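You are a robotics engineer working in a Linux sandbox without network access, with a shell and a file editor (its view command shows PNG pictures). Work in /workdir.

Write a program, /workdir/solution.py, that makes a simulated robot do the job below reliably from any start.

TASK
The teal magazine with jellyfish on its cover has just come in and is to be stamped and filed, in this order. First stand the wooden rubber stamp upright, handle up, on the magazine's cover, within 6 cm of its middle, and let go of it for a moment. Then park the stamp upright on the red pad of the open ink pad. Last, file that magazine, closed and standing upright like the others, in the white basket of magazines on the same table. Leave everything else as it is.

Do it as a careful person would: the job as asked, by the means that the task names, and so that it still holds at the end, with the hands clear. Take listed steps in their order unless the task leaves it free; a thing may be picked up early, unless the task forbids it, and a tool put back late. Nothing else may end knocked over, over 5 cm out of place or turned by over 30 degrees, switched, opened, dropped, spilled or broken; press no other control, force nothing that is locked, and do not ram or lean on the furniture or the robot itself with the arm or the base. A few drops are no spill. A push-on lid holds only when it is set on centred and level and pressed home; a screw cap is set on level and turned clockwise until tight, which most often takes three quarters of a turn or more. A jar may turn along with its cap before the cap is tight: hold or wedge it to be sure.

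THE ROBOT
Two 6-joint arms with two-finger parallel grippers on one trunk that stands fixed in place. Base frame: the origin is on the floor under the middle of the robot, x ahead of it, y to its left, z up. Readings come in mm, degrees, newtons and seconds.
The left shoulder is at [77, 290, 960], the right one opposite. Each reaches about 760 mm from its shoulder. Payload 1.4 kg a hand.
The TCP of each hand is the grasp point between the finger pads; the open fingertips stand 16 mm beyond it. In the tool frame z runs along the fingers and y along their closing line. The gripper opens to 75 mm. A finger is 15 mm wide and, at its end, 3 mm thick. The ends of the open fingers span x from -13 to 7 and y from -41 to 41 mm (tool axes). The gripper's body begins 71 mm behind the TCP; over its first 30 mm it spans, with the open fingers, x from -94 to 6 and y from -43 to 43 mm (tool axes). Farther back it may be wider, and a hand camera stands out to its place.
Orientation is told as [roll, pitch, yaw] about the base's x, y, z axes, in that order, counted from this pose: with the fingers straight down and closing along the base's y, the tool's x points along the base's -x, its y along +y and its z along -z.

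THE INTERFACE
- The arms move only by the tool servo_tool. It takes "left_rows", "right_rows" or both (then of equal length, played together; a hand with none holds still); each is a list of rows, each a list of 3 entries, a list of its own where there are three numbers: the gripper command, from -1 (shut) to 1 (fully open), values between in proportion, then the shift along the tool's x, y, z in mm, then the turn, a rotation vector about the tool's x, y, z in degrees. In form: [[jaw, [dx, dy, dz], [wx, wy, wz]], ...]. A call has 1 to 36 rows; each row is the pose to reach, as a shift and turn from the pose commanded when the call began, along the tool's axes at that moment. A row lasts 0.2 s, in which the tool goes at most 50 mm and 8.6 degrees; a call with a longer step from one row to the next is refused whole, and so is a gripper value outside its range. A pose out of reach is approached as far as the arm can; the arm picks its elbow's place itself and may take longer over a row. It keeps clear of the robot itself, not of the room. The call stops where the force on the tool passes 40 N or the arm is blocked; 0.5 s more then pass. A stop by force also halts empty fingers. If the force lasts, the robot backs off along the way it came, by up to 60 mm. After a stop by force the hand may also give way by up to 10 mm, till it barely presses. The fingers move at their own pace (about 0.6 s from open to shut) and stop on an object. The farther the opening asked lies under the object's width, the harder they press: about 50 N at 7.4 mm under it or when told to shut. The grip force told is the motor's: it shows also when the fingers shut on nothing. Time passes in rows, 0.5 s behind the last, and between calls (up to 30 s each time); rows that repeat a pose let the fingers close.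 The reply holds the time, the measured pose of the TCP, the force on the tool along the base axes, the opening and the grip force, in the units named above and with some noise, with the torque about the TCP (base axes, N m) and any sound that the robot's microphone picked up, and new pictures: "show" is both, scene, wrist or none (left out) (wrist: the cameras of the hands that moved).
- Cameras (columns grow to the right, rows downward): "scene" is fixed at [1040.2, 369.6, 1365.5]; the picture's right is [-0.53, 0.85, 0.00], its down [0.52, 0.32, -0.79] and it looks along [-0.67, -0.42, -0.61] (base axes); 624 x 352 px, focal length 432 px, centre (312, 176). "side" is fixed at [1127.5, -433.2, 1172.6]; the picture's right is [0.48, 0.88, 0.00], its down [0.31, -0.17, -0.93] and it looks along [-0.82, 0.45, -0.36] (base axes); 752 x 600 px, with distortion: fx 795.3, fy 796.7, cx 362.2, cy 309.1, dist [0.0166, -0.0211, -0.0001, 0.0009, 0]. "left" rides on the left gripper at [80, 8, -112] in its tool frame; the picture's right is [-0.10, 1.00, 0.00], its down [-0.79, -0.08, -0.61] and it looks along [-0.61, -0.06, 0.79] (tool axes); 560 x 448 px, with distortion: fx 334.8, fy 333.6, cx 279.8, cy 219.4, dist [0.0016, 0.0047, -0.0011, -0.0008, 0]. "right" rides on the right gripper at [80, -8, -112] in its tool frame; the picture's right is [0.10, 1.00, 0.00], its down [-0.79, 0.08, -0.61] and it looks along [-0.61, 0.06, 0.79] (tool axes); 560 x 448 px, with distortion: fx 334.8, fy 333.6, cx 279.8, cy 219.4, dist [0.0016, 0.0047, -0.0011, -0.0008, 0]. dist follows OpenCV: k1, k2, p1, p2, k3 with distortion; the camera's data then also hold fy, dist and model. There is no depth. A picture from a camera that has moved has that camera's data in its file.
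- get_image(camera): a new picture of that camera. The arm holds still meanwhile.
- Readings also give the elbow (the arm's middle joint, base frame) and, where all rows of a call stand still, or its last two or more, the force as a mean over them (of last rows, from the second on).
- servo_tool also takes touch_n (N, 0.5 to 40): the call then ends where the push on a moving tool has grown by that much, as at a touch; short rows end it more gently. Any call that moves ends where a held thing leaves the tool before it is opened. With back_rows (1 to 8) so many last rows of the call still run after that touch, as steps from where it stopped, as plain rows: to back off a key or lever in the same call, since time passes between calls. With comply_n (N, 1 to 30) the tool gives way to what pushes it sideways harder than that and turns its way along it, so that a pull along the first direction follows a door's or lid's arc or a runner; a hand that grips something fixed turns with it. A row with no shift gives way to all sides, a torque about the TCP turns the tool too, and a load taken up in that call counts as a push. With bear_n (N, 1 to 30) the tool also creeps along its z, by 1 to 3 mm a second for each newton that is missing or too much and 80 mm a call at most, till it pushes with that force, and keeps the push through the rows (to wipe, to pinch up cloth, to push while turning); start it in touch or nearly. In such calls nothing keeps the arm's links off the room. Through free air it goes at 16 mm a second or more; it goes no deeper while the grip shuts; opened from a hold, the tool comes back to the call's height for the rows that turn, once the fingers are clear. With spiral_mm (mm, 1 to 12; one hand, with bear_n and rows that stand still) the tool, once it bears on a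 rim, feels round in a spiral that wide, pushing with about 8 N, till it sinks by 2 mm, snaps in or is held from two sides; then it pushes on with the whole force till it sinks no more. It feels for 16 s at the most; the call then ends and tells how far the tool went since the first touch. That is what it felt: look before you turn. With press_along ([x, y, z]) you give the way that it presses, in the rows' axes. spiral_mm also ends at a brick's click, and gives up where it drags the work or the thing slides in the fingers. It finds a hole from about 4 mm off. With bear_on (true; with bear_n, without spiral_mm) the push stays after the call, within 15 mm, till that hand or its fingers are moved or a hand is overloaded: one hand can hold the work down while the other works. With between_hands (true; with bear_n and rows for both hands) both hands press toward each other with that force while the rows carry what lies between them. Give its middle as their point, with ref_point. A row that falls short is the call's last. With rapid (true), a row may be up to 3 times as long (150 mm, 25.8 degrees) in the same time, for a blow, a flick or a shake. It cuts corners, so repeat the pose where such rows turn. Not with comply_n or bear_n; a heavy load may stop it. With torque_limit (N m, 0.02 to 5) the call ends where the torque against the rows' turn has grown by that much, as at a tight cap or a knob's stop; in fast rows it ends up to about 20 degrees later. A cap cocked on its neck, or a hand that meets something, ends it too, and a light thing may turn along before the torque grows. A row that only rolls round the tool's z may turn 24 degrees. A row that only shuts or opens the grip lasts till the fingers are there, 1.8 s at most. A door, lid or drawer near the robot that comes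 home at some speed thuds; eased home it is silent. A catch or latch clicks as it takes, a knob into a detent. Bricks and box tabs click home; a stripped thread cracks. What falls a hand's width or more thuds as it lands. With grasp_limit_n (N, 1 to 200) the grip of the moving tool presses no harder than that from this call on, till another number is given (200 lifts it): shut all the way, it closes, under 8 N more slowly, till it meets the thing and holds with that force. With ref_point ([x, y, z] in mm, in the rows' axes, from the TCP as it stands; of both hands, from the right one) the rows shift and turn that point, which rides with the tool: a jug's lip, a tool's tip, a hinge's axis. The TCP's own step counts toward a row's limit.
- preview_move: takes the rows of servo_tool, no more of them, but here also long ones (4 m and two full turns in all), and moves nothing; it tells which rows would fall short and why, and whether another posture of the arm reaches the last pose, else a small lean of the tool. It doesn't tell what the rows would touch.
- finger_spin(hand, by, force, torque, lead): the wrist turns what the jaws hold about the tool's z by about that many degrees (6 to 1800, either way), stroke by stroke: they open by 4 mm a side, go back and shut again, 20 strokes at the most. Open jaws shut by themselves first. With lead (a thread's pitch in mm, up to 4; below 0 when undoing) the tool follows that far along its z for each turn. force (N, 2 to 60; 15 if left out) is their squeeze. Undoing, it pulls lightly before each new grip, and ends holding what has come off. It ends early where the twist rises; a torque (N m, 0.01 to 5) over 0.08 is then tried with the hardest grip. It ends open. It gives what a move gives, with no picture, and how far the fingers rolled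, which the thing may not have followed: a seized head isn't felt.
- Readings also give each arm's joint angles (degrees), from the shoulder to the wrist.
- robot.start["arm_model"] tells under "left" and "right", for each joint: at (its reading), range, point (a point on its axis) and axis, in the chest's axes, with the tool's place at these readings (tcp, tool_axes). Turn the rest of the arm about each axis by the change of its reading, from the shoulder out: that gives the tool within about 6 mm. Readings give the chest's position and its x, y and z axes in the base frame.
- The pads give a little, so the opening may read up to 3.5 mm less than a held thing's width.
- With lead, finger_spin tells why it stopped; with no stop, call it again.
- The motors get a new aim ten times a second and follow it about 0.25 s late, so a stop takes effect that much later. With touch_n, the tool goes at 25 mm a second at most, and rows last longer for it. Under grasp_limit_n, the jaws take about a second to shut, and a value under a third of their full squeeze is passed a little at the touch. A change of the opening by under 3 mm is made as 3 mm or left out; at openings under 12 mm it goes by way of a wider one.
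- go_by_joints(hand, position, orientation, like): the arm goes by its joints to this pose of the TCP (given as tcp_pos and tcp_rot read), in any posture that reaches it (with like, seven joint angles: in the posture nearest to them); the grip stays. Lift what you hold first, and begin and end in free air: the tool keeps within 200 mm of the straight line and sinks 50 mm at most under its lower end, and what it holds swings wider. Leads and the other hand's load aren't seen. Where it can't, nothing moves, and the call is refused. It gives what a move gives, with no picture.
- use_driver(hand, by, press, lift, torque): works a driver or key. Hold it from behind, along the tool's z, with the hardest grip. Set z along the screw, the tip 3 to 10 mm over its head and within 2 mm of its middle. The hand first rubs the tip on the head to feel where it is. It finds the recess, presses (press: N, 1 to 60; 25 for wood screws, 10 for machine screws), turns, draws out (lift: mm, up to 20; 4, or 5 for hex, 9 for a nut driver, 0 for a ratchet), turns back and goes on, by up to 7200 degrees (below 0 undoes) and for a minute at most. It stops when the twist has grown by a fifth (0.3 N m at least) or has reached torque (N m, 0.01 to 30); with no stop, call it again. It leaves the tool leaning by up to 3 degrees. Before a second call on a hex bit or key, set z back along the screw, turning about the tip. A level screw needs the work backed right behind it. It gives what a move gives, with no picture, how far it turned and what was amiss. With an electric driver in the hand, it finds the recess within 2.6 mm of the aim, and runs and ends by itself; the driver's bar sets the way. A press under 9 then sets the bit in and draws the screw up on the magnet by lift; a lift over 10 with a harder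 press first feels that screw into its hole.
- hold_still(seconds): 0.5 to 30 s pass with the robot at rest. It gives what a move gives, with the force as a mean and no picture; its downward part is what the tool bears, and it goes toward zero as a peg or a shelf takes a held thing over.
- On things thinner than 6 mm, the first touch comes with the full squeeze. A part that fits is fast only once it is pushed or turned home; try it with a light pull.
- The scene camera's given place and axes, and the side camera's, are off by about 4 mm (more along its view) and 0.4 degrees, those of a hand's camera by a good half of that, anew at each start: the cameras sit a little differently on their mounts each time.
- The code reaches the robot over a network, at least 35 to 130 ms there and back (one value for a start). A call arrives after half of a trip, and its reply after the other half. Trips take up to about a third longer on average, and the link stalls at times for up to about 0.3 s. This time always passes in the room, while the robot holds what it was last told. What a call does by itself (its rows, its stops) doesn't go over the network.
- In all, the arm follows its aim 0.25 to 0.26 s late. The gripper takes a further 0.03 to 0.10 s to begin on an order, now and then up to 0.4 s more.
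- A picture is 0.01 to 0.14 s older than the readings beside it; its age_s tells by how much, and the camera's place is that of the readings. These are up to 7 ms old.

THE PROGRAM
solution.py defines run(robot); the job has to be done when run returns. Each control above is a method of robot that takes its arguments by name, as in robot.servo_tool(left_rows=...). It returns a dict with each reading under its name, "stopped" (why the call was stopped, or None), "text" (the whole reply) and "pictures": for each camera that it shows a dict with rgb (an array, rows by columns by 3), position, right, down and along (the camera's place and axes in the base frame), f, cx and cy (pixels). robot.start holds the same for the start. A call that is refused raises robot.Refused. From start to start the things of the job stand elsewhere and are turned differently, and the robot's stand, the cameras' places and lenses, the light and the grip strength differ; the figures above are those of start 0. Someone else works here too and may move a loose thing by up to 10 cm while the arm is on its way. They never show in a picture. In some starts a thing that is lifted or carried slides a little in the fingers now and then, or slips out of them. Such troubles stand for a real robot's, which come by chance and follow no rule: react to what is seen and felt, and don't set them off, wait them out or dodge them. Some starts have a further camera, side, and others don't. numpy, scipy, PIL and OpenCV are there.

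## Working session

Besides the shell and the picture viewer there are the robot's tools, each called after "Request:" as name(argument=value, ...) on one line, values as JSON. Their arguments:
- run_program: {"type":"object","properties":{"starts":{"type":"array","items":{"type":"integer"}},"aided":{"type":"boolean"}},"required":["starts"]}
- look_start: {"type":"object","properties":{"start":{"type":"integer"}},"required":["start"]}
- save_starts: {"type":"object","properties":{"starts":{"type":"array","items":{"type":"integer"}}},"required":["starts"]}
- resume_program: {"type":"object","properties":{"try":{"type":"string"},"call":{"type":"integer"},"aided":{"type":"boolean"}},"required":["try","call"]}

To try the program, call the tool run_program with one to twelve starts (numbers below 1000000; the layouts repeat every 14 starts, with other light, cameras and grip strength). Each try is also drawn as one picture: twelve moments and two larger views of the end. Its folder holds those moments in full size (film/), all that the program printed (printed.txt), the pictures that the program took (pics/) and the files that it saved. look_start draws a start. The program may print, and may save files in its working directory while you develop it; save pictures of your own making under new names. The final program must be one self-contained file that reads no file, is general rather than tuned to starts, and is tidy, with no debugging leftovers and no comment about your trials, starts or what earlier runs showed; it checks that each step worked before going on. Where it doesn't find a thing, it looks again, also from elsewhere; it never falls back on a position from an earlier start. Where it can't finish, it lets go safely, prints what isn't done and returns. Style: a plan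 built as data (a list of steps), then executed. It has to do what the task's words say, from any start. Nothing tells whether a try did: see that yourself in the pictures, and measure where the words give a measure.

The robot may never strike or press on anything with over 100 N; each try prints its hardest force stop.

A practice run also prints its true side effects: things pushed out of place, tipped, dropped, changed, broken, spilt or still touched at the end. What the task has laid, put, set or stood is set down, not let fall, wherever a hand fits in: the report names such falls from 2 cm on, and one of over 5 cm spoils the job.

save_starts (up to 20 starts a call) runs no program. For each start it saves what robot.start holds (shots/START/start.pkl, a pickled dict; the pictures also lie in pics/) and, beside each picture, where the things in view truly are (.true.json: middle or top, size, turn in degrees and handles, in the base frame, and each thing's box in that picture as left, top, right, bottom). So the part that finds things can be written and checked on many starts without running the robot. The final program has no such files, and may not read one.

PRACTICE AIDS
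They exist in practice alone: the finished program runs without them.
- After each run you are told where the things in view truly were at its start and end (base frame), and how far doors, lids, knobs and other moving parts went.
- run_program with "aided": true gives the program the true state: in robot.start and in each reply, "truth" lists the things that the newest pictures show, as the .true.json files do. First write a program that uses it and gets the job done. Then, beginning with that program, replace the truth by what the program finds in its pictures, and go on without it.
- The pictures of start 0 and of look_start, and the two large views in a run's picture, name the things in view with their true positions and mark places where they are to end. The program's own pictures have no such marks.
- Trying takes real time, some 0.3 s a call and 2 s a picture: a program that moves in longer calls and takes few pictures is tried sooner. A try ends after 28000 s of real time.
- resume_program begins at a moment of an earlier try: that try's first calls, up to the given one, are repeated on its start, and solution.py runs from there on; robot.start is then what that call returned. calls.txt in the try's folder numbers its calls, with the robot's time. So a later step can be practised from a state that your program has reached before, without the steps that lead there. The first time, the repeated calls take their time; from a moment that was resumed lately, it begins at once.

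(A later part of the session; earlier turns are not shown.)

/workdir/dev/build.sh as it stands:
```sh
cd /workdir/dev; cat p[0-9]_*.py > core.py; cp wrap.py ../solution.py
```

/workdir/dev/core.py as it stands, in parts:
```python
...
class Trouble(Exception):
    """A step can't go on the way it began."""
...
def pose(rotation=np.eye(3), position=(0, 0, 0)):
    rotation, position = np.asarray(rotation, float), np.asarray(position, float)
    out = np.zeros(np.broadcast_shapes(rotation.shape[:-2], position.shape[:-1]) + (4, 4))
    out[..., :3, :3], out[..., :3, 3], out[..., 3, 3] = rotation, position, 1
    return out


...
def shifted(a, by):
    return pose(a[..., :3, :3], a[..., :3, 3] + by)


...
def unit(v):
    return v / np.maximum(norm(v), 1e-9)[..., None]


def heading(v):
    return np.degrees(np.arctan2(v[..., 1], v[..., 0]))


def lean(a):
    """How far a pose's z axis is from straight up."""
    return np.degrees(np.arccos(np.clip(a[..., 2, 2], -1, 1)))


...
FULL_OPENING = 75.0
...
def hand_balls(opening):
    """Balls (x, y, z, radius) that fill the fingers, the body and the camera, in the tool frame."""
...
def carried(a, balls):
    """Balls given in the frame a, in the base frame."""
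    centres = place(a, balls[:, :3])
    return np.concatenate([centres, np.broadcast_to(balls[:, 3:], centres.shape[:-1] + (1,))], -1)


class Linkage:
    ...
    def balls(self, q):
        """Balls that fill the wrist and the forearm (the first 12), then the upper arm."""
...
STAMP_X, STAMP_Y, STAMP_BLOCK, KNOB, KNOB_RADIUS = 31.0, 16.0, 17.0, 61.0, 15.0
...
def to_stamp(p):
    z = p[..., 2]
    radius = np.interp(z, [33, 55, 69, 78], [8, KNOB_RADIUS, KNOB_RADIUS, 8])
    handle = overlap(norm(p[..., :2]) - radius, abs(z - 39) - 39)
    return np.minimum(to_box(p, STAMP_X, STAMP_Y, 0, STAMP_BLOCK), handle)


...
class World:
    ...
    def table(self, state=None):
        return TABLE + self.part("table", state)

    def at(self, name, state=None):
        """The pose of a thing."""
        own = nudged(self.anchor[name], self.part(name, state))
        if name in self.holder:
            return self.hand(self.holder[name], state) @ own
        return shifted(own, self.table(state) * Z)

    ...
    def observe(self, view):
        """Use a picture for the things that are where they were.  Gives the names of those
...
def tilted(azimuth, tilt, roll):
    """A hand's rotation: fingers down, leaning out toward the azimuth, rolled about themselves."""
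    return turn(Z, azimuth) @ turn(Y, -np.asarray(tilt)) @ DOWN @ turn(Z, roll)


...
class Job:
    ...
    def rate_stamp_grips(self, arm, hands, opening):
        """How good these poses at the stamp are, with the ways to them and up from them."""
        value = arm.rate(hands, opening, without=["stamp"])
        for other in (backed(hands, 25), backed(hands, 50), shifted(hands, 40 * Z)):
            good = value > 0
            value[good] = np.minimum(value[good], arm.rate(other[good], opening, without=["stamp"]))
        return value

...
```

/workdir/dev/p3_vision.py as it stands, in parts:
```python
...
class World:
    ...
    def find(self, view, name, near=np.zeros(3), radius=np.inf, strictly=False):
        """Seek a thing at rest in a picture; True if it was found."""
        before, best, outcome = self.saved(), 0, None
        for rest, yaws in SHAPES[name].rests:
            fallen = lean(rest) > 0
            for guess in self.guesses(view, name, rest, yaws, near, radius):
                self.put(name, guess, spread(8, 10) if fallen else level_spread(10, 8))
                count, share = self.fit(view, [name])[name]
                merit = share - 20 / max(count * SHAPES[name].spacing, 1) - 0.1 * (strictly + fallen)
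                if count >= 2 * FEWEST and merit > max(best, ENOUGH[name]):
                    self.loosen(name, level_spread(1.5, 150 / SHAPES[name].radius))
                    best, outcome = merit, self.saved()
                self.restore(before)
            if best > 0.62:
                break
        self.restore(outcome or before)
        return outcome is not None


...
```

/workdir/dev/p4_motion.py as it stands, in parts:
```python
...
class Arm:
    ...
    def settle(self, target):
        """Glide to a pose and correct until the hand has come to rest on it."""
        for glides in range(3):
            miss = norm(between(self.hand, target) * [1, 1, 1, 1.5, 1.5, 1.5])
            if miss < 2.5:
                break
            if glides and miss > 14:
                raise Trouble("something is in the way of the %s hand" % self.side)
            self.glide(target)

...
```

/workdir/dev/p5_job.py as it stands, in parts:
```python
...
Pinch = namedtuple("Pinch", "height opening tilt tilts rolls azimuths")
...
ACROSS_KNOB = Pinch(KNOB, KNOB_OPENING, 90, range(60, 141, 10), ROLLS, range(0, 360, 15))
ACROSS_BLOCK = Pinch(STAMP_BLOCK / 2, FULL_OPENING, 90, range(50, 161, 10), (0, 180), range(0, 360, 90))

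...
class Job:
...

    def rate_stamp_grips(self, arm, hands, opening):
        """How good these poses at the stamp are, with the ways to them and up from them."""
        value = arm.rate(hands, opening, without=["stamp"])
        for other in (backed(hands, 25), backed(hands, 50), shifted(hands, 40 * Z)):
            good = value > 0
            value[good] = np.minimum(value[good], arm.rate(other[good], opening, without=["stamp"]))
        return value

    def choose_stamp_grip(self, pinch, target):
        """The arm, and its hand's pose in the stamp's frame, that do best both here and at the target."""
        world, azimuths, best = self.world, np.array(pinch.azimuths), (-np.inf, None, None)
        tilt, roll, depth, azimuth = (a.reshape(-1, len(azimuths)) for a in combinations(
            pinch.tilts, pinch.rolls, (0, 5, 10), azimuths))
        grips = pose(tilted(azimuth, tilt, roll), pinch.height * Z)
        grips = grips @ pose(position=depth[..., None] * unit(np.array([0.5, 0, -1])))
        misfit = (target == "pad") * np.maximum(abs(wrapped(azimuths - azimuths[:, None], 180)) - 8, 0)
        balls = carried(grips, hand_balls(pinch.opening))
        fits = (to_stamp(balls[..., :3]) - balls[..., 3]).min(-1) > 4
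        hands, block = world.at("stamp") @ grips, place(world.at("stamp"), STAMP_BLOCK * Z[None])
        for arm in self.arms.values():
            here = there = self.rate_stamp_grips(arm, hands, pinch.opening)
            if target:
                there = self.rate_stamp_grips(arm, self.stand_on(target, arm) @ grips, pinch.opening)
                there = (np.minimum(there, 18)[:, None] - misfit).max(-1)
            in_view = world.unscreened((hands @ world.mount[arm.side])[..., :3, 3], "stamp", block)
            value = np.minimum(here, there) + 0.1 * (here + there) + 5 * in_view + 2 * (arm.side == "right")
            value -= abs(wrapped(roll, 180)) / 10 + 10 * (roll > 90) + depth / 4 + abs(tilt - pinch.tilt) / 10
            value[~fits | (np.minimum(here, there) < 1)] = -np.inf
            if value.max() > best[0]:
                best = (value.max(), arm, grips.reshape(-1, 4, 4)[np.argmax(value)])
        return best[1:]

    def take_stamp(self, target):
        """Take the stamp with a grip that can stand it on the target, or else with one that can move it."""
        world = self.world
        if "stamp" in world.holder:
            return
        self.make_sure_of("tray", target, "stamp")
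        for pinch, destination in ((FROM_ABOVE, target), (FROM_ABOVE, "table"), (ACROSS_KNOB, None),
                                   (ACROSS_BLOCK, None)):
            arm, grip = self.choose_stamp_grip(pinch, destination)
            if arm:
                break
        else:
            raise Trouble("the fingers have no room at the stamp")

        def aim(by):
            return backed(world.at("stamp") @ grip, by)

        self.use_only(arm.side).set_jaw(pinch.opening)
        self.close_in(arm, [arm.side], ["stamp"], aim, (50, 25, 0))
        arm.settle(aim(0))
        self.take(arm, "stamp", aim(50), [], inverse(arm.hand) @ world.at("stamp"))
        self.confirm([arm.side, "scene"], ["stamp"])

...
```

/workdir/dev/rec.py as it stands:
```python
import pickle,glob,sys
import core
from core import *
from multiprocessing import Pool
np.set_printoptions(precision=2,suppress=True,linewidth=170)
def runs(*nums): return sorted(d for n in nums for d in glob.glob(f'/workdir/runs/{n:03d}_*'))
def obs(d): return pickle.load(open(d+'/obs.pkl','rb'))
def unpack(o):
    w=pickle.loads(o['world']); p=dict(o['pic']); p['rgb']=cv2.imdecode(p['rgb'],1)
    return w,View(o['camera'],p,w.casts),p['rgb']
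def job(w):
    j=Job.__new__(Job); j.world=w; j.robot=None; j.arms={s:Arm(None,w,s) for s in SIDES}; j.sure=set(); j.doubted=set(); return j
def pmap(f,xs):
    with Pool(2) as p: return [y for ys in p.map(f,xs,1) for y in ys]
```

Request:
resume_program(try="012_start101", call=59)

```text
start 101: the program ran to its end; ended at 206 s after 4 calls; force stops 0; side effects: stamp tipped; stamp was dropped, not set down; rubber stamp was let fall 10 cm into its place; picture: runs/015_start101/film.png
truly, at the start (base frame, mm): rubber stamp middle [331.0, 27.0, 759.0], turned -77.0 degrees; magazine middle [560.0, -60.0, 819.0], turned 0.0 degrees; ink pad top [392.0, -294.0, 734.0], turned -162.0 degrees; plastic basket middle [510.0, -60.0, 769.0], turned 0.0 degrees; front half of issue fourteen middle [560.0, -60.0, 822.0], turned to -0.0 degrees (shut 0.0, open 178.0); front half of issue thirteen middle [482.0, 251.0, 857.0], turned to -0.0 degrees (shut 0.0, open 178.0); magazine middle [482.0, 254.0, 856.0], turned 0.0 degrees; front half of issue twelve middle [487.0, 263.0, 858.0], turned to -0.0 degrees (shut 0.0, open 178.0); front half of issue eleven middle [479.0, 274.0, 859.0], turned to -0.0 degrees (shut 0.0, open 178.0); ink pad middle [403.0, -328.0, 728.0], turned -162.0 degrees; magazine middle [487.0, 265.0, 857.0], turned 0.0 degrees; magazine middle [479.0, 276.0, 858.0], turned 0.0 degrees; front half of issue ten middle [483.0, 285.0, 860.0], turned to -0.0 degrees (shut 0.0, open 178.0); magazine middle [483.0, 287.0, 859.0], turned 0.0 degrees; front half of issue eight middle [477.0, 295.0, 862.0], turned to -0.0 degrees (shut 0.0, open 178.0); front half of issue nine middle [482.0, 289.0, 855.0], turned to -0.0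 degrees (shut 0.0, open 178.0)
truly, at the end (base frame, mm): rubber stamp middle [506.0, -184.0, 736.0], turned -154.0 degrees; magazine middle [560.0, -60.0, 819.0], turned 0.0 degrees; ink pad top [392.0, -294.0, 734.0], turned -162.0 degrees; magazine middle [476.0, 308.0, 864.0], turned 0.0 degrees; front half of issue six middle [476.0, 305.0, 865.0], turned to -0.0 degrees (shut 0.0, open 178.0); magazine middle [481.0, 332.0, 858.0], turned 0.0 degrees; front half of issue one middle [481.0, 330.0, 858.0], turned to -0.0 degrees (shut 0.0, open 178.0); magazine middle [480.0, 317.0, 860.0], turned 0.0 degrees; front half of issue four middle [480.0, 315.0, 861.0], turned to -0.0 degrees (shut 0.0, open 178.0); magazine middle [491.0, 328.0, 863.0], turned 0.0 degrees; front half of issue two middle [491.0, 325.0, 864.0], turned to -0.0 degrees (shut 0.0, open 178.0); magazine middle [481.0, 322.0, 856.0], turned 0.0 degrees; magazine middle [477.0, 298.0, 862.0], turned 0.0 degrees; front half of issue three middle [481.0, 319.0, 856.0], turned to -0.0 degrees (shut 0.0, open 178.0); front half of issue eight middle [477.0, 295.0, 862.0], turned to -0.0 degrees (shut 0.0, open 178.0); magazine middle [479.0, 311.0, 853.0], turned 0.0 degrees
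truly, parts that move: front half of issue fourteen turns from 0 (shut) to 178 (open) degrees: -0 at the start, -0 to -0 on the way, -0 at the end; front half of issue thirteen turns from 0 (shut) to 178 (open) degrees: -0 at the start, -0 to -0 on the way, -0 at the end; front half of issue twelve turns from 0 (shut) to 178 (open) degrees: -0 at the start, -0 to -0 on the way, -0 at the end; front half of issue eleven turns from 0 (shut) to 178 (open) degrees: -0 at the start, -0 to -0 on the way, -0 at the end; front half of issue ten turns from 0 (shut) to 178 (open) degrees: -0 at the start, -0 to -0 on the way, -0 at the end; front half of issue eight turns from 0 (shut) to 178 (open) degrees: -0 at the start, -0 to -0 on the way, -0 at the end; front half of issue nine turns from 0 (shut) to 178 (open) degrees: -0 at the start, -0 to -0 on the way, -0 at the end; front half of issue six turns from 0 (shut) to 178 (open) degrees: -0 at the start, -0 to -0 on the way, -0 at the end
Trouble in trying to stand the stamp on the magazine's cover: the fingers have no room at the stamp.
Trouble in trying to stand the stamp on the magazine's cover: the fingers have no room at the stamp.
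Trouble in trying to stand the stamp on the magazine's cover: the fingers have no room at the stamp.
Trouble in trying to stand the stamp on the magazine's cover: the fingers have no room at the stamp.
Trouble in trying to stand the stamp on the magazine's cover: the fingers have no room at the stamp.
Trouble in trying to stand the stamp on the magazine's cover: the fingers have no room at the stamp.
Trouble in trying to stand the stamp on the magazine's cover: the fingers have no room at the stamp.
Not done: stand the stamp on the magazine's cover; park the stamp on the ink pad; file the magazine in the white basket; see that the stamp is still parked.
```

```bash
cd /workdir/dev && export OPENBLAS_NUM_THREADS=1 && grep -E "SEEK|OBS" ../runs/015_start101/log.txt | cut -c1-120; cat > t43.py <<'E'
from rec import *
for r in (14,15):
    o=obs(runs(r)[0])[3]; w,v,_=unpack(o); w.observe(v); j=job(w); arm=j.arms['right']
    S=w.at('stamp'); print(S[:3,3],S[:3,2],S[:3,0],w.table())
    for t in range(90,171,10):
      row=[]
      for dep in (0,5,10):
        best=-99
        for az in (90,270):
          for roll in (0,180):
            g=pose(tilted(az,t,roll),8.5*Z)@pose(position=dep*unit(np.array([.5,0,-1]))); b=carried(g,hand_balls(75.))
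            val=j.rate_stamp_grips(arm,(S@g)[None],75.)[0]
            if val>best: best=val; fit=(to_stamp(b[:,:3])-b[:,3]).min()
        row.append(f'{best:5.1f}/{fit:3.1f}')
      print(t,*row)
E
python3 t43.py
```

```text
[  0   0.0]   SEEK scene magazine anywhere True [558.6, -59.3, 820.8] 0 1s
[  0   0.0]   SEEK scene basket anywhere True [477.4, 253.3, 720.1] 0 1s
[  0   0.0]   SEEK scene tray anywhere True [508.9, -59.7, 720.1] 0 1s
[  0   0.0]   SEEK scene pad anywhere True [399.8, -291.1, 720.3] 0 1s
[  0   0.0]   SEEK scene stamp anywhere True [520.5, -179.1, 720.2] 0 1s
[  0   0.0] OBS0 scene mag+189/0.70 bas+52/0.85 tra+35/0.91 pad+65/1.00 sta+43/0.77
[  0   0.0]   SEEK right stamp  True [530.0, -217.6, 735.5] 91 2s
[  0   0.0] OBS1 right mag+59/0.93 bas-4/1.00 tra+41/0.83 pad+35/1.00 sta+113/0.96
[  0   0.0] OBS2 left bas+13/1.00
[  2 172.1] OBS3 right mag-5/0.80 tra+45/0.84 pad+65/1.00 sta+113/0.81
[ 530.24 -238.62  734.34] [ 0.45  0.89 -0.  ] [-0.89  0.45  0.06] [720.19]
90 -20.4/6.5 -15.9/6.5 -13.5/6.5
100  -5.5/6.5  -0.7/6.5   1.1/6.5
110  -6.4/6.5  -1.4/6.5   3.5/6.5
120  -6.8/6.5  -1.8/6.5   3.2/6.5
130  -8.0/6.5  -8.9/6.5  -6.8/6.5
140  -3.3/6.5   0.2/6.5   1.4/6.5
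150 -22.0/6.5 -21.6/6.5 -21.3/6.5
160 -47.9/6.5 -48.4/6.5 -49.0/6.5
170 -72.5/6.5 -73.9/6.5 -75.3/6.5
[ 528.49 -218.65  736.11] [-0.45  0.89 -0.  ] [-0.89 -0.45  0.1 ] [720.25]
90  -4.3/6.5  -7.6/6.5 -11.8/6.5
100  -5.6/6.5  -1.3/6.5  -4.1/6.5
110 -14.0/6.5 -13.5/6.5 -12.2/6.5
120 -10.6/6.5 -12.5/6.5 -12.9/6.5
130 -99.0/6.5 -99.0/6.5 -99.0/6.5
140 -99.0/6.5 -99.0/6.5 -99.0/6.5
150 -99.0/6.5 -99.0/6.5 -99.0/6.5
160 -99.0/6.5 -99.0/6.5 -99.0/6.5
170 -99.0/6.5 -99.0/6.5 -99.0/6.5
```

```bash
cd /workdir/dev && export OPENBLAS_NUM_THREADS=1 && python3 - <<'E'
s=open('p5_job.py').read()
s=s.replace('''    def rate_stamp_grips(self, arm, hands, opening):''','''    def rate_stamp_grips(self, arm, hands, opening, lift=40):''')
s=s.replace("shifted(hands, 40 * Z)):","shifted(hands, lift * Z)):")
s=s.replace("here = there = self.rate_stamp_grips(arm, hands, pinch.opening)","here = there = self.rate_stamp_grips(arm, hands, pinch.opening, lift=20)")
s=s.replace('''ACROSS_BLOCK = Pinch(STAMP_BLOCK / 2, FULL_OPENING, 90, range(50, 161, 10), (0, 180), range(0, 360, 90))''',
'''ACROSS_BLOCK = Pinch(STAMP_BLOCK / 2, FULL_OPENING, 90, range(50, 161, 5), (0, -12, 12, 168, 180, 192),
                     [square + off for square in range(0, 360, 90) for off in (-10, 0, 10)])''')
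s=s.replace('''        else:
            raise Trouble("the fingers have no room at the stamp")''','''        else:
            self.sure.discard("stamp")
            raise Trouble("the fingers have no room at the stamp")''')
s=s.replace("- balls[..., 3]).min(-1) > 4","- balls[..., 3]).min(-1) > 3")
open('p5_job.py','w').write(s)
s=open('p4_motion.py').read()
s=s.replace("miss > 14","miss > 17"); open('p4_motion.py','w').write(s)
E
sh build.sh; cat > t43.py <<'E'
from rec import *
for r in (14,15):
    o=obs(runs(r)[0])[3]; w,v,_=unpack(o); w.observe(v); j=job(w); S=w.at('stamp')
    for pi in (ACROSS_KNOB,ACROSS_BLOCK):
        arm,g=j.choose_stamp_grip(pi,None)
        if arm: h=S@g; print(r,arm.side,heading(h[:3,2]),180-lean(h),h[2,:2],g[:3,3],g[:3,1],j.rate_stamp_grips(arm,h[None],pi.opening,20))
        else: print(r,None)
E
python3 t43.py
```

```text
14 None
14 right 66.16713608099701 49.851010973948405 [-0.76  0.06] [ 0.    2.32 -1.23] [ 1. -0.  0.] [1.37]
15 None
15 right 105.82619656107654 20.349601716829454 [ 0.35 -0.  ] [0.8  9.91 9.55] [-0.98  0.1  -0.2 ] [7.42]
```

Request:
resume_program(try="012_start101", call=59)

```text
start 101: the program ran to its end; ended at 694 s after 199 calls; force stops 0; side effects: none; picture: runs/016_start101/film.png
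truly, at the start (base frame, mm): rubber stamp middle [331.0, 27.0, 759.0], turned -77.0 degrees; magazine middle [560.0, -60.0, 819.0], turned 0.0 degrees; ink pad top [392.0, -294.0, 734.0], turned -162.0 degrees; plastic basket middle [510.0, -60.0, 769.0], turned 0.0 degrees; front half of issue fourteen middle [560.0, -60.0, 822.0], turned to -0.0 degrees (shut 0.0, open 178.0); front half of issue thirteen middle [482.0, 251.0, 857.0], turned to -0.0 degrees (shut 0.0, open 178.0); magazine middle [482.0, 254.0, 856.0], turned 0.0 degrees; front half of issue twelve middle [487.0, 263.0, 858.0], turned to -0.0 degrees (shut 0.0, open 178.0); front half of issue eleven middle [479.0, 274.0, 859.0], turned to -0.0 degrees (shut 0.0, open 178.0); ink pad middle [403.0, -328.0, 728.0], turned -162.0 degrees; magazine middle [487.0, 265.0, 857.0], turned 0.0 degrees; magazine middle [479.0, 276.0, 858.0], turned 0.0 degrees; front half of issue ten middle [483.0, 285.0, 860.0], turned to -0.0 degrees (shut 0.0, open 178.0); magazine middle [483.0, 287.0, 859.0], turned 0.0 degrees; front half of issue eight middle [477.0, 295.0, 862.0], turned to -0.0 degrees (shut 0.0, open 178.0); front half of issue nine middle [482.0, 289.0, 855.0], turned to -0.0 degrees (shut 0.0, open 178.0)
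truly, at the end (base frame, mm): rubber stamp middle [401.0, -296.0, 773.0], turned 16.0 degrees; magazine middle [480.0, 245.0, 855.0], turned 0.0 degrees; ink pad top [398.0, -294.0, 734.0], turned -164.0 degrees; magazine middle [476.0, 308.0, 864.0], turned 0.0 degrees; front half of issue six middle [476.0, 306.0, 865.0], turned to -0.0 degrees (shut 0.0, open 178.0); magazine middle [480.0, 318.0, 860.0], turned 0.0 degrees; front half of issue four middle [480.0, 315.0, 861.0], turned to -0.0 degrees (shut 0.0, open 178.0); magazine middle [491.0, 328.0, 863.0], turned 0.0 degrees; front half of issue two middle [491.0, 325.0, 864.0], turned to -0.0 degrees (shut 0.0, open 178.0); magazine middle [477.0, 298.0, 862.0], turned 0.0 degrees; front half of issue eight middle [477.0, 295.0, 862.0], turned to -0.0 degrees (shut 0.0, open 178.0); front half of issue three middle [481.0, 319.0, 856.0], turned to -0.0 degrees (shut 0.0, open 178.0); front half of issue seven middle [481.0, 299.0, 857.0], turned to -0.0 degrees (shut 0.0, open 178.0); magazine middle [483.0, 287.0, 859.0], turned 0.0 degrees; front half of issue ten middle [483.0, 285.0, 860.0], turned to -0.0 degrees (shut 0.0, open 178.0); magazine middle [479.0, 276.0, 858.0], turned 0.0 degrees
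truly, parts that move: front half of issue fourteen turns from 0 (shut) to 178 (open) degrees: -0 at the start, -0 to -0 on the way, -0 at the end; front half of issue thirteen turns from 0 (shut) to 178 (open) degrees: -0 at the start, -0 to -0 on the way, -0 at the end; front half of issue twelve turns from 0 (shut) to 178 (open) degrees: -0 at the start, -0 to -0 on the way, -0 at the end; front half of issue eleven turns from 0 (shut) to 178 (open) degrees: -0 at the start, -0 to -0 on the way, -0 at the end; front half of issue ten turns from 0 (shut) to 178 (open) degrees: -0 at the start, -0 to -0 on the way, -0 at the end; front half of issue eight turns from 0 (shut) to 178 (open) degrees: -0 at the start, -0 to -0 on the way, -0 at the end; front half of issue nine turns from 0 (shut) to 178 (open) degrees: -0 at the start, -0 to -0 on the way, -0 at the end; front half of issue six turns from 0 (shut) to 178 (open) degrees: -0 at the start, -0 to -0 on the way, -0 at the end
Trouble in trying to stand the stamp on the magazine's cover: the right arm can't reach there.
Trouble in trying to stand the stamp on the magazine's cover: the right arm was stopped: stopped in row 16 (right hand): the held thing left the tool; the commanded pose is now the measured one.
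Trouble in trying to stand the stamp on the magazine's cover: the stamp has shifted.
Trouble in trying to stand the stamp on the magazine's cover: the right arm can't reach there.
```

```bash
cd /workdir/dev && grep -v -E "route|OBS.* scene|settled|choose_stamp" ../runs/016_start101/log.txt | sed -n '11,112p' | sed 's/, /,/g; s/ F \[.*\] *$//; s/Trouble in trying to stand the stamp on the magazine.s cover//' | awk '!/rows/ || /g [1-9][0-9]/' | cut -c1-125
```

```text
[  0   0.0] locate pad
[  2 173.4] OBS3 right mag-6/0.83 tra+44/0.80 pad+65/1.00 sta+114/0.79
[  2 173.4] take_stamp magazine
[  2 173.4]    choose_-> None None 5s
[  2 173.4]    choose_-> None None 5s
[  2 173.4]    choose_-> None None 1s
[  2 173.4]    choose_-> right ([0.8,9.9,7.8],[-1.5,-8.5,5.0],[-9.8,0.7,-1.8]) 1s
[  5 196.2] OBS4 right mag+16/0.88 pad+51/1.00 sta+98/0.81
[  5 196.2] PRINT : the right arm can't reach there.
[  5 196.2] recover
[  5 196.2] take_stamp magazine
[  5 196.2]    choose_-> None None 6s
[  5 196.2]    choose_-> None None 6s
[  5 196.2]    choose_-> None None 1s
[  5 196.2]    choose_-> right ([0.8,9.9,9.6],[-1.6,-9.3,3.4],[-9.8,1.0,-2.0]) 1s
[  7 212.6] OBS5 right mag+16/0.88 pad+52/1.00 sta+98/0.81
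[  9 215.5] OBS6 right mag+26/1.00 pad+28/1.00 sta+44/0.89
[ 13 221.7] OBS7 right mag+25/0.88 pad+22/0.95 sta+33/0.85
[ 16 226.7] OBS8 right mag+21/1.00 pad+13/0.85 sta-6/1.00
[ 17 230.0]   #8 r 7 rows [524.3,-212.1,749.3] w 62.7 g 26.9
[ 18 232.2]   #9 r 7 rows [522.3,-211.9,760.0] w 62.4 g 28.3
[ 19 234.6]   #10 r 9 rows [523.5,-221.7,784.8] w 62.4 g 28.6
[ 20 234.6] OBS9 right mag+29/0.97 pad+29/0.97 sta+30/0.87
[ 21 234.6] set_stamp magazine
[ 22 242.1]   #1 r 17 rows [441.2,-295.4,828.9] w 62.4 g 28.3
[ 23 242.1] OBS11 right pad+36/1.00 sta+93/0.87
[ 25 249.2]   #2 r 14 rows [357.0,-242.1,794.1] w 62.4 g 28.0
[ 26 249.2] OBS13 right tra-10/0.90 pad-12/0.75 sta+92/0.98
[ 28 253.7]   #3 r 9 rows [357.5,-246.2,770.1] w 62.4 g 27.6
[ 29 254.9]   #4 r 3 rows [354.6,-244.7,766.2] w 62.4 g 28.8
[ 30 254.9] OBS15 right tra-3/1.00 pad+22/1.00 sta+92/0.91
[ 32 258.6]   #5 r 6 rows [355.2,-243.2,759.6] w 62.4 g 28.2
[ 35 265.8] take_stamp magazine
[ 35 265.8] locate stamp
[ 37 268.4]   SEEK right stamp  True [365.9,-252.3,733.4] 91 2s
[ 37 268.4] OBS17 right mag+14/0.50 tra+16/0.62 pad+50/0.98 sta+107/0.99
[ 37 268.4]    choose_-> right ([0.0,9.9,62.5],[-0.0,-8.2,-5.7],[10.0,-0.0,0.0]) 6s
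[ 41 291.2] OBS18 right tra-10/1.00 pad+18/1.00 sta+104/0.95
[ 43 294.6] OBS19 right tra+26/0.54 pad+13/1.00 sta+107/0.91
[ 45 297.6] OBS20 right tra+18/0.67 pad-8/1.00 sta+106/0.92
[ 47 300.6] OBS21 right tra+12/0.92 pad+16/1.00 sta+108/0.94
[ 48 304.1]   #8 r 7 rows [328.6,-205.1,745.5] w 30.2 g 27.9
[ 49 306.2]   #9 r 7 rows [329.0,-205.9,756.9] w 30.2 g 27.5
[ 50 308.4]   #10 r 8 rows [323.6,-196.8,773.2] w 30.2 g 28.1
[ 51 308.4] OBS22 right tra+18/0.72 pad+22/1.00 sta+93/0.95
[ 52 308.4] set_stamp magazine
[ 53 315.7] PRINT : the right arm was stopped: stopped in row 16 (right hand): the held thing left the tool; the commanded po
[ 53 315.7] recover
[ 54 317.5]   #2 r 6 rows [317.0,-169.5,861.4] w 0.0 g 25.4
[ 56 321.7] take_stamp magazine
[ 56 321.7] locate stamp
[ 58 325.6]   SEEK right stamp  True [357.6,-118.7,719.2] 0 3s
[ 58 325.6] OBS24 right mag+36/0.81 tra+24/0.67 pad+35/1.00 sta+103/0.62
[ 58 325.6]    choose_-> right ([-6.8,-3.9,67.2],[3.7,2.1,-9.1],[-5.0,8.7,0.0]) 6s
[ 61 340.0]   SEEK right stamp  True [350.3,-133.3,737.1] 89 2s
[ 61 340.0] OBS25 right mag+40/0.97 bas-10/1.00 tra-10/1.00 pad+37/1.00 sta+89/0.97
[ 61 340.0] PRINT : the stamp has shifted.
[ 61 340.0] recover
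[ 62 344.9] take_stamp magazine
[ 62 344.9]    choose_-> None None 5s
[ 62 344.9]    choose_-> None None 5s
[ 62 344.9]    choose_-> None None 1s
[ 62 344.9]    choose_-> right ([1.3,2.2,-1.2],[-1.1,-6.3,7.7],[9.9,-0.1,1.3]) 1s
[ 65 366.6] OBS26 right tra+21/0.81 pad+16/0.94 sta+95/0.92
[ 67 370.0] OBS27 right tra+56/0.68 sta+71/1.00
[ 69 373.3] OBS28 right tra+43/0.88 sta+70/0.96
[ 71 376.2] OBS29 right tra+26/0.73 sta+60/0.92
[ 72 379.6]   #6 r 7 rows [338.4,-133.0,729.8] w 61.9 g 27.3
[ 73 381.6]   #7 r 7 rows [336.9,-133.9,742.4] w 61.9 g 26.4
[ 74 384.4]   #8 r 11 rows [323.2,-161.0,769.1] w 61.9 g 26.9
```

```bash
cd /workdir/dev && sed -i 's/if best > 0.62:/if best > 0.75:/' p3_vision.py && sh build.sh
```

```text
(no output)
```

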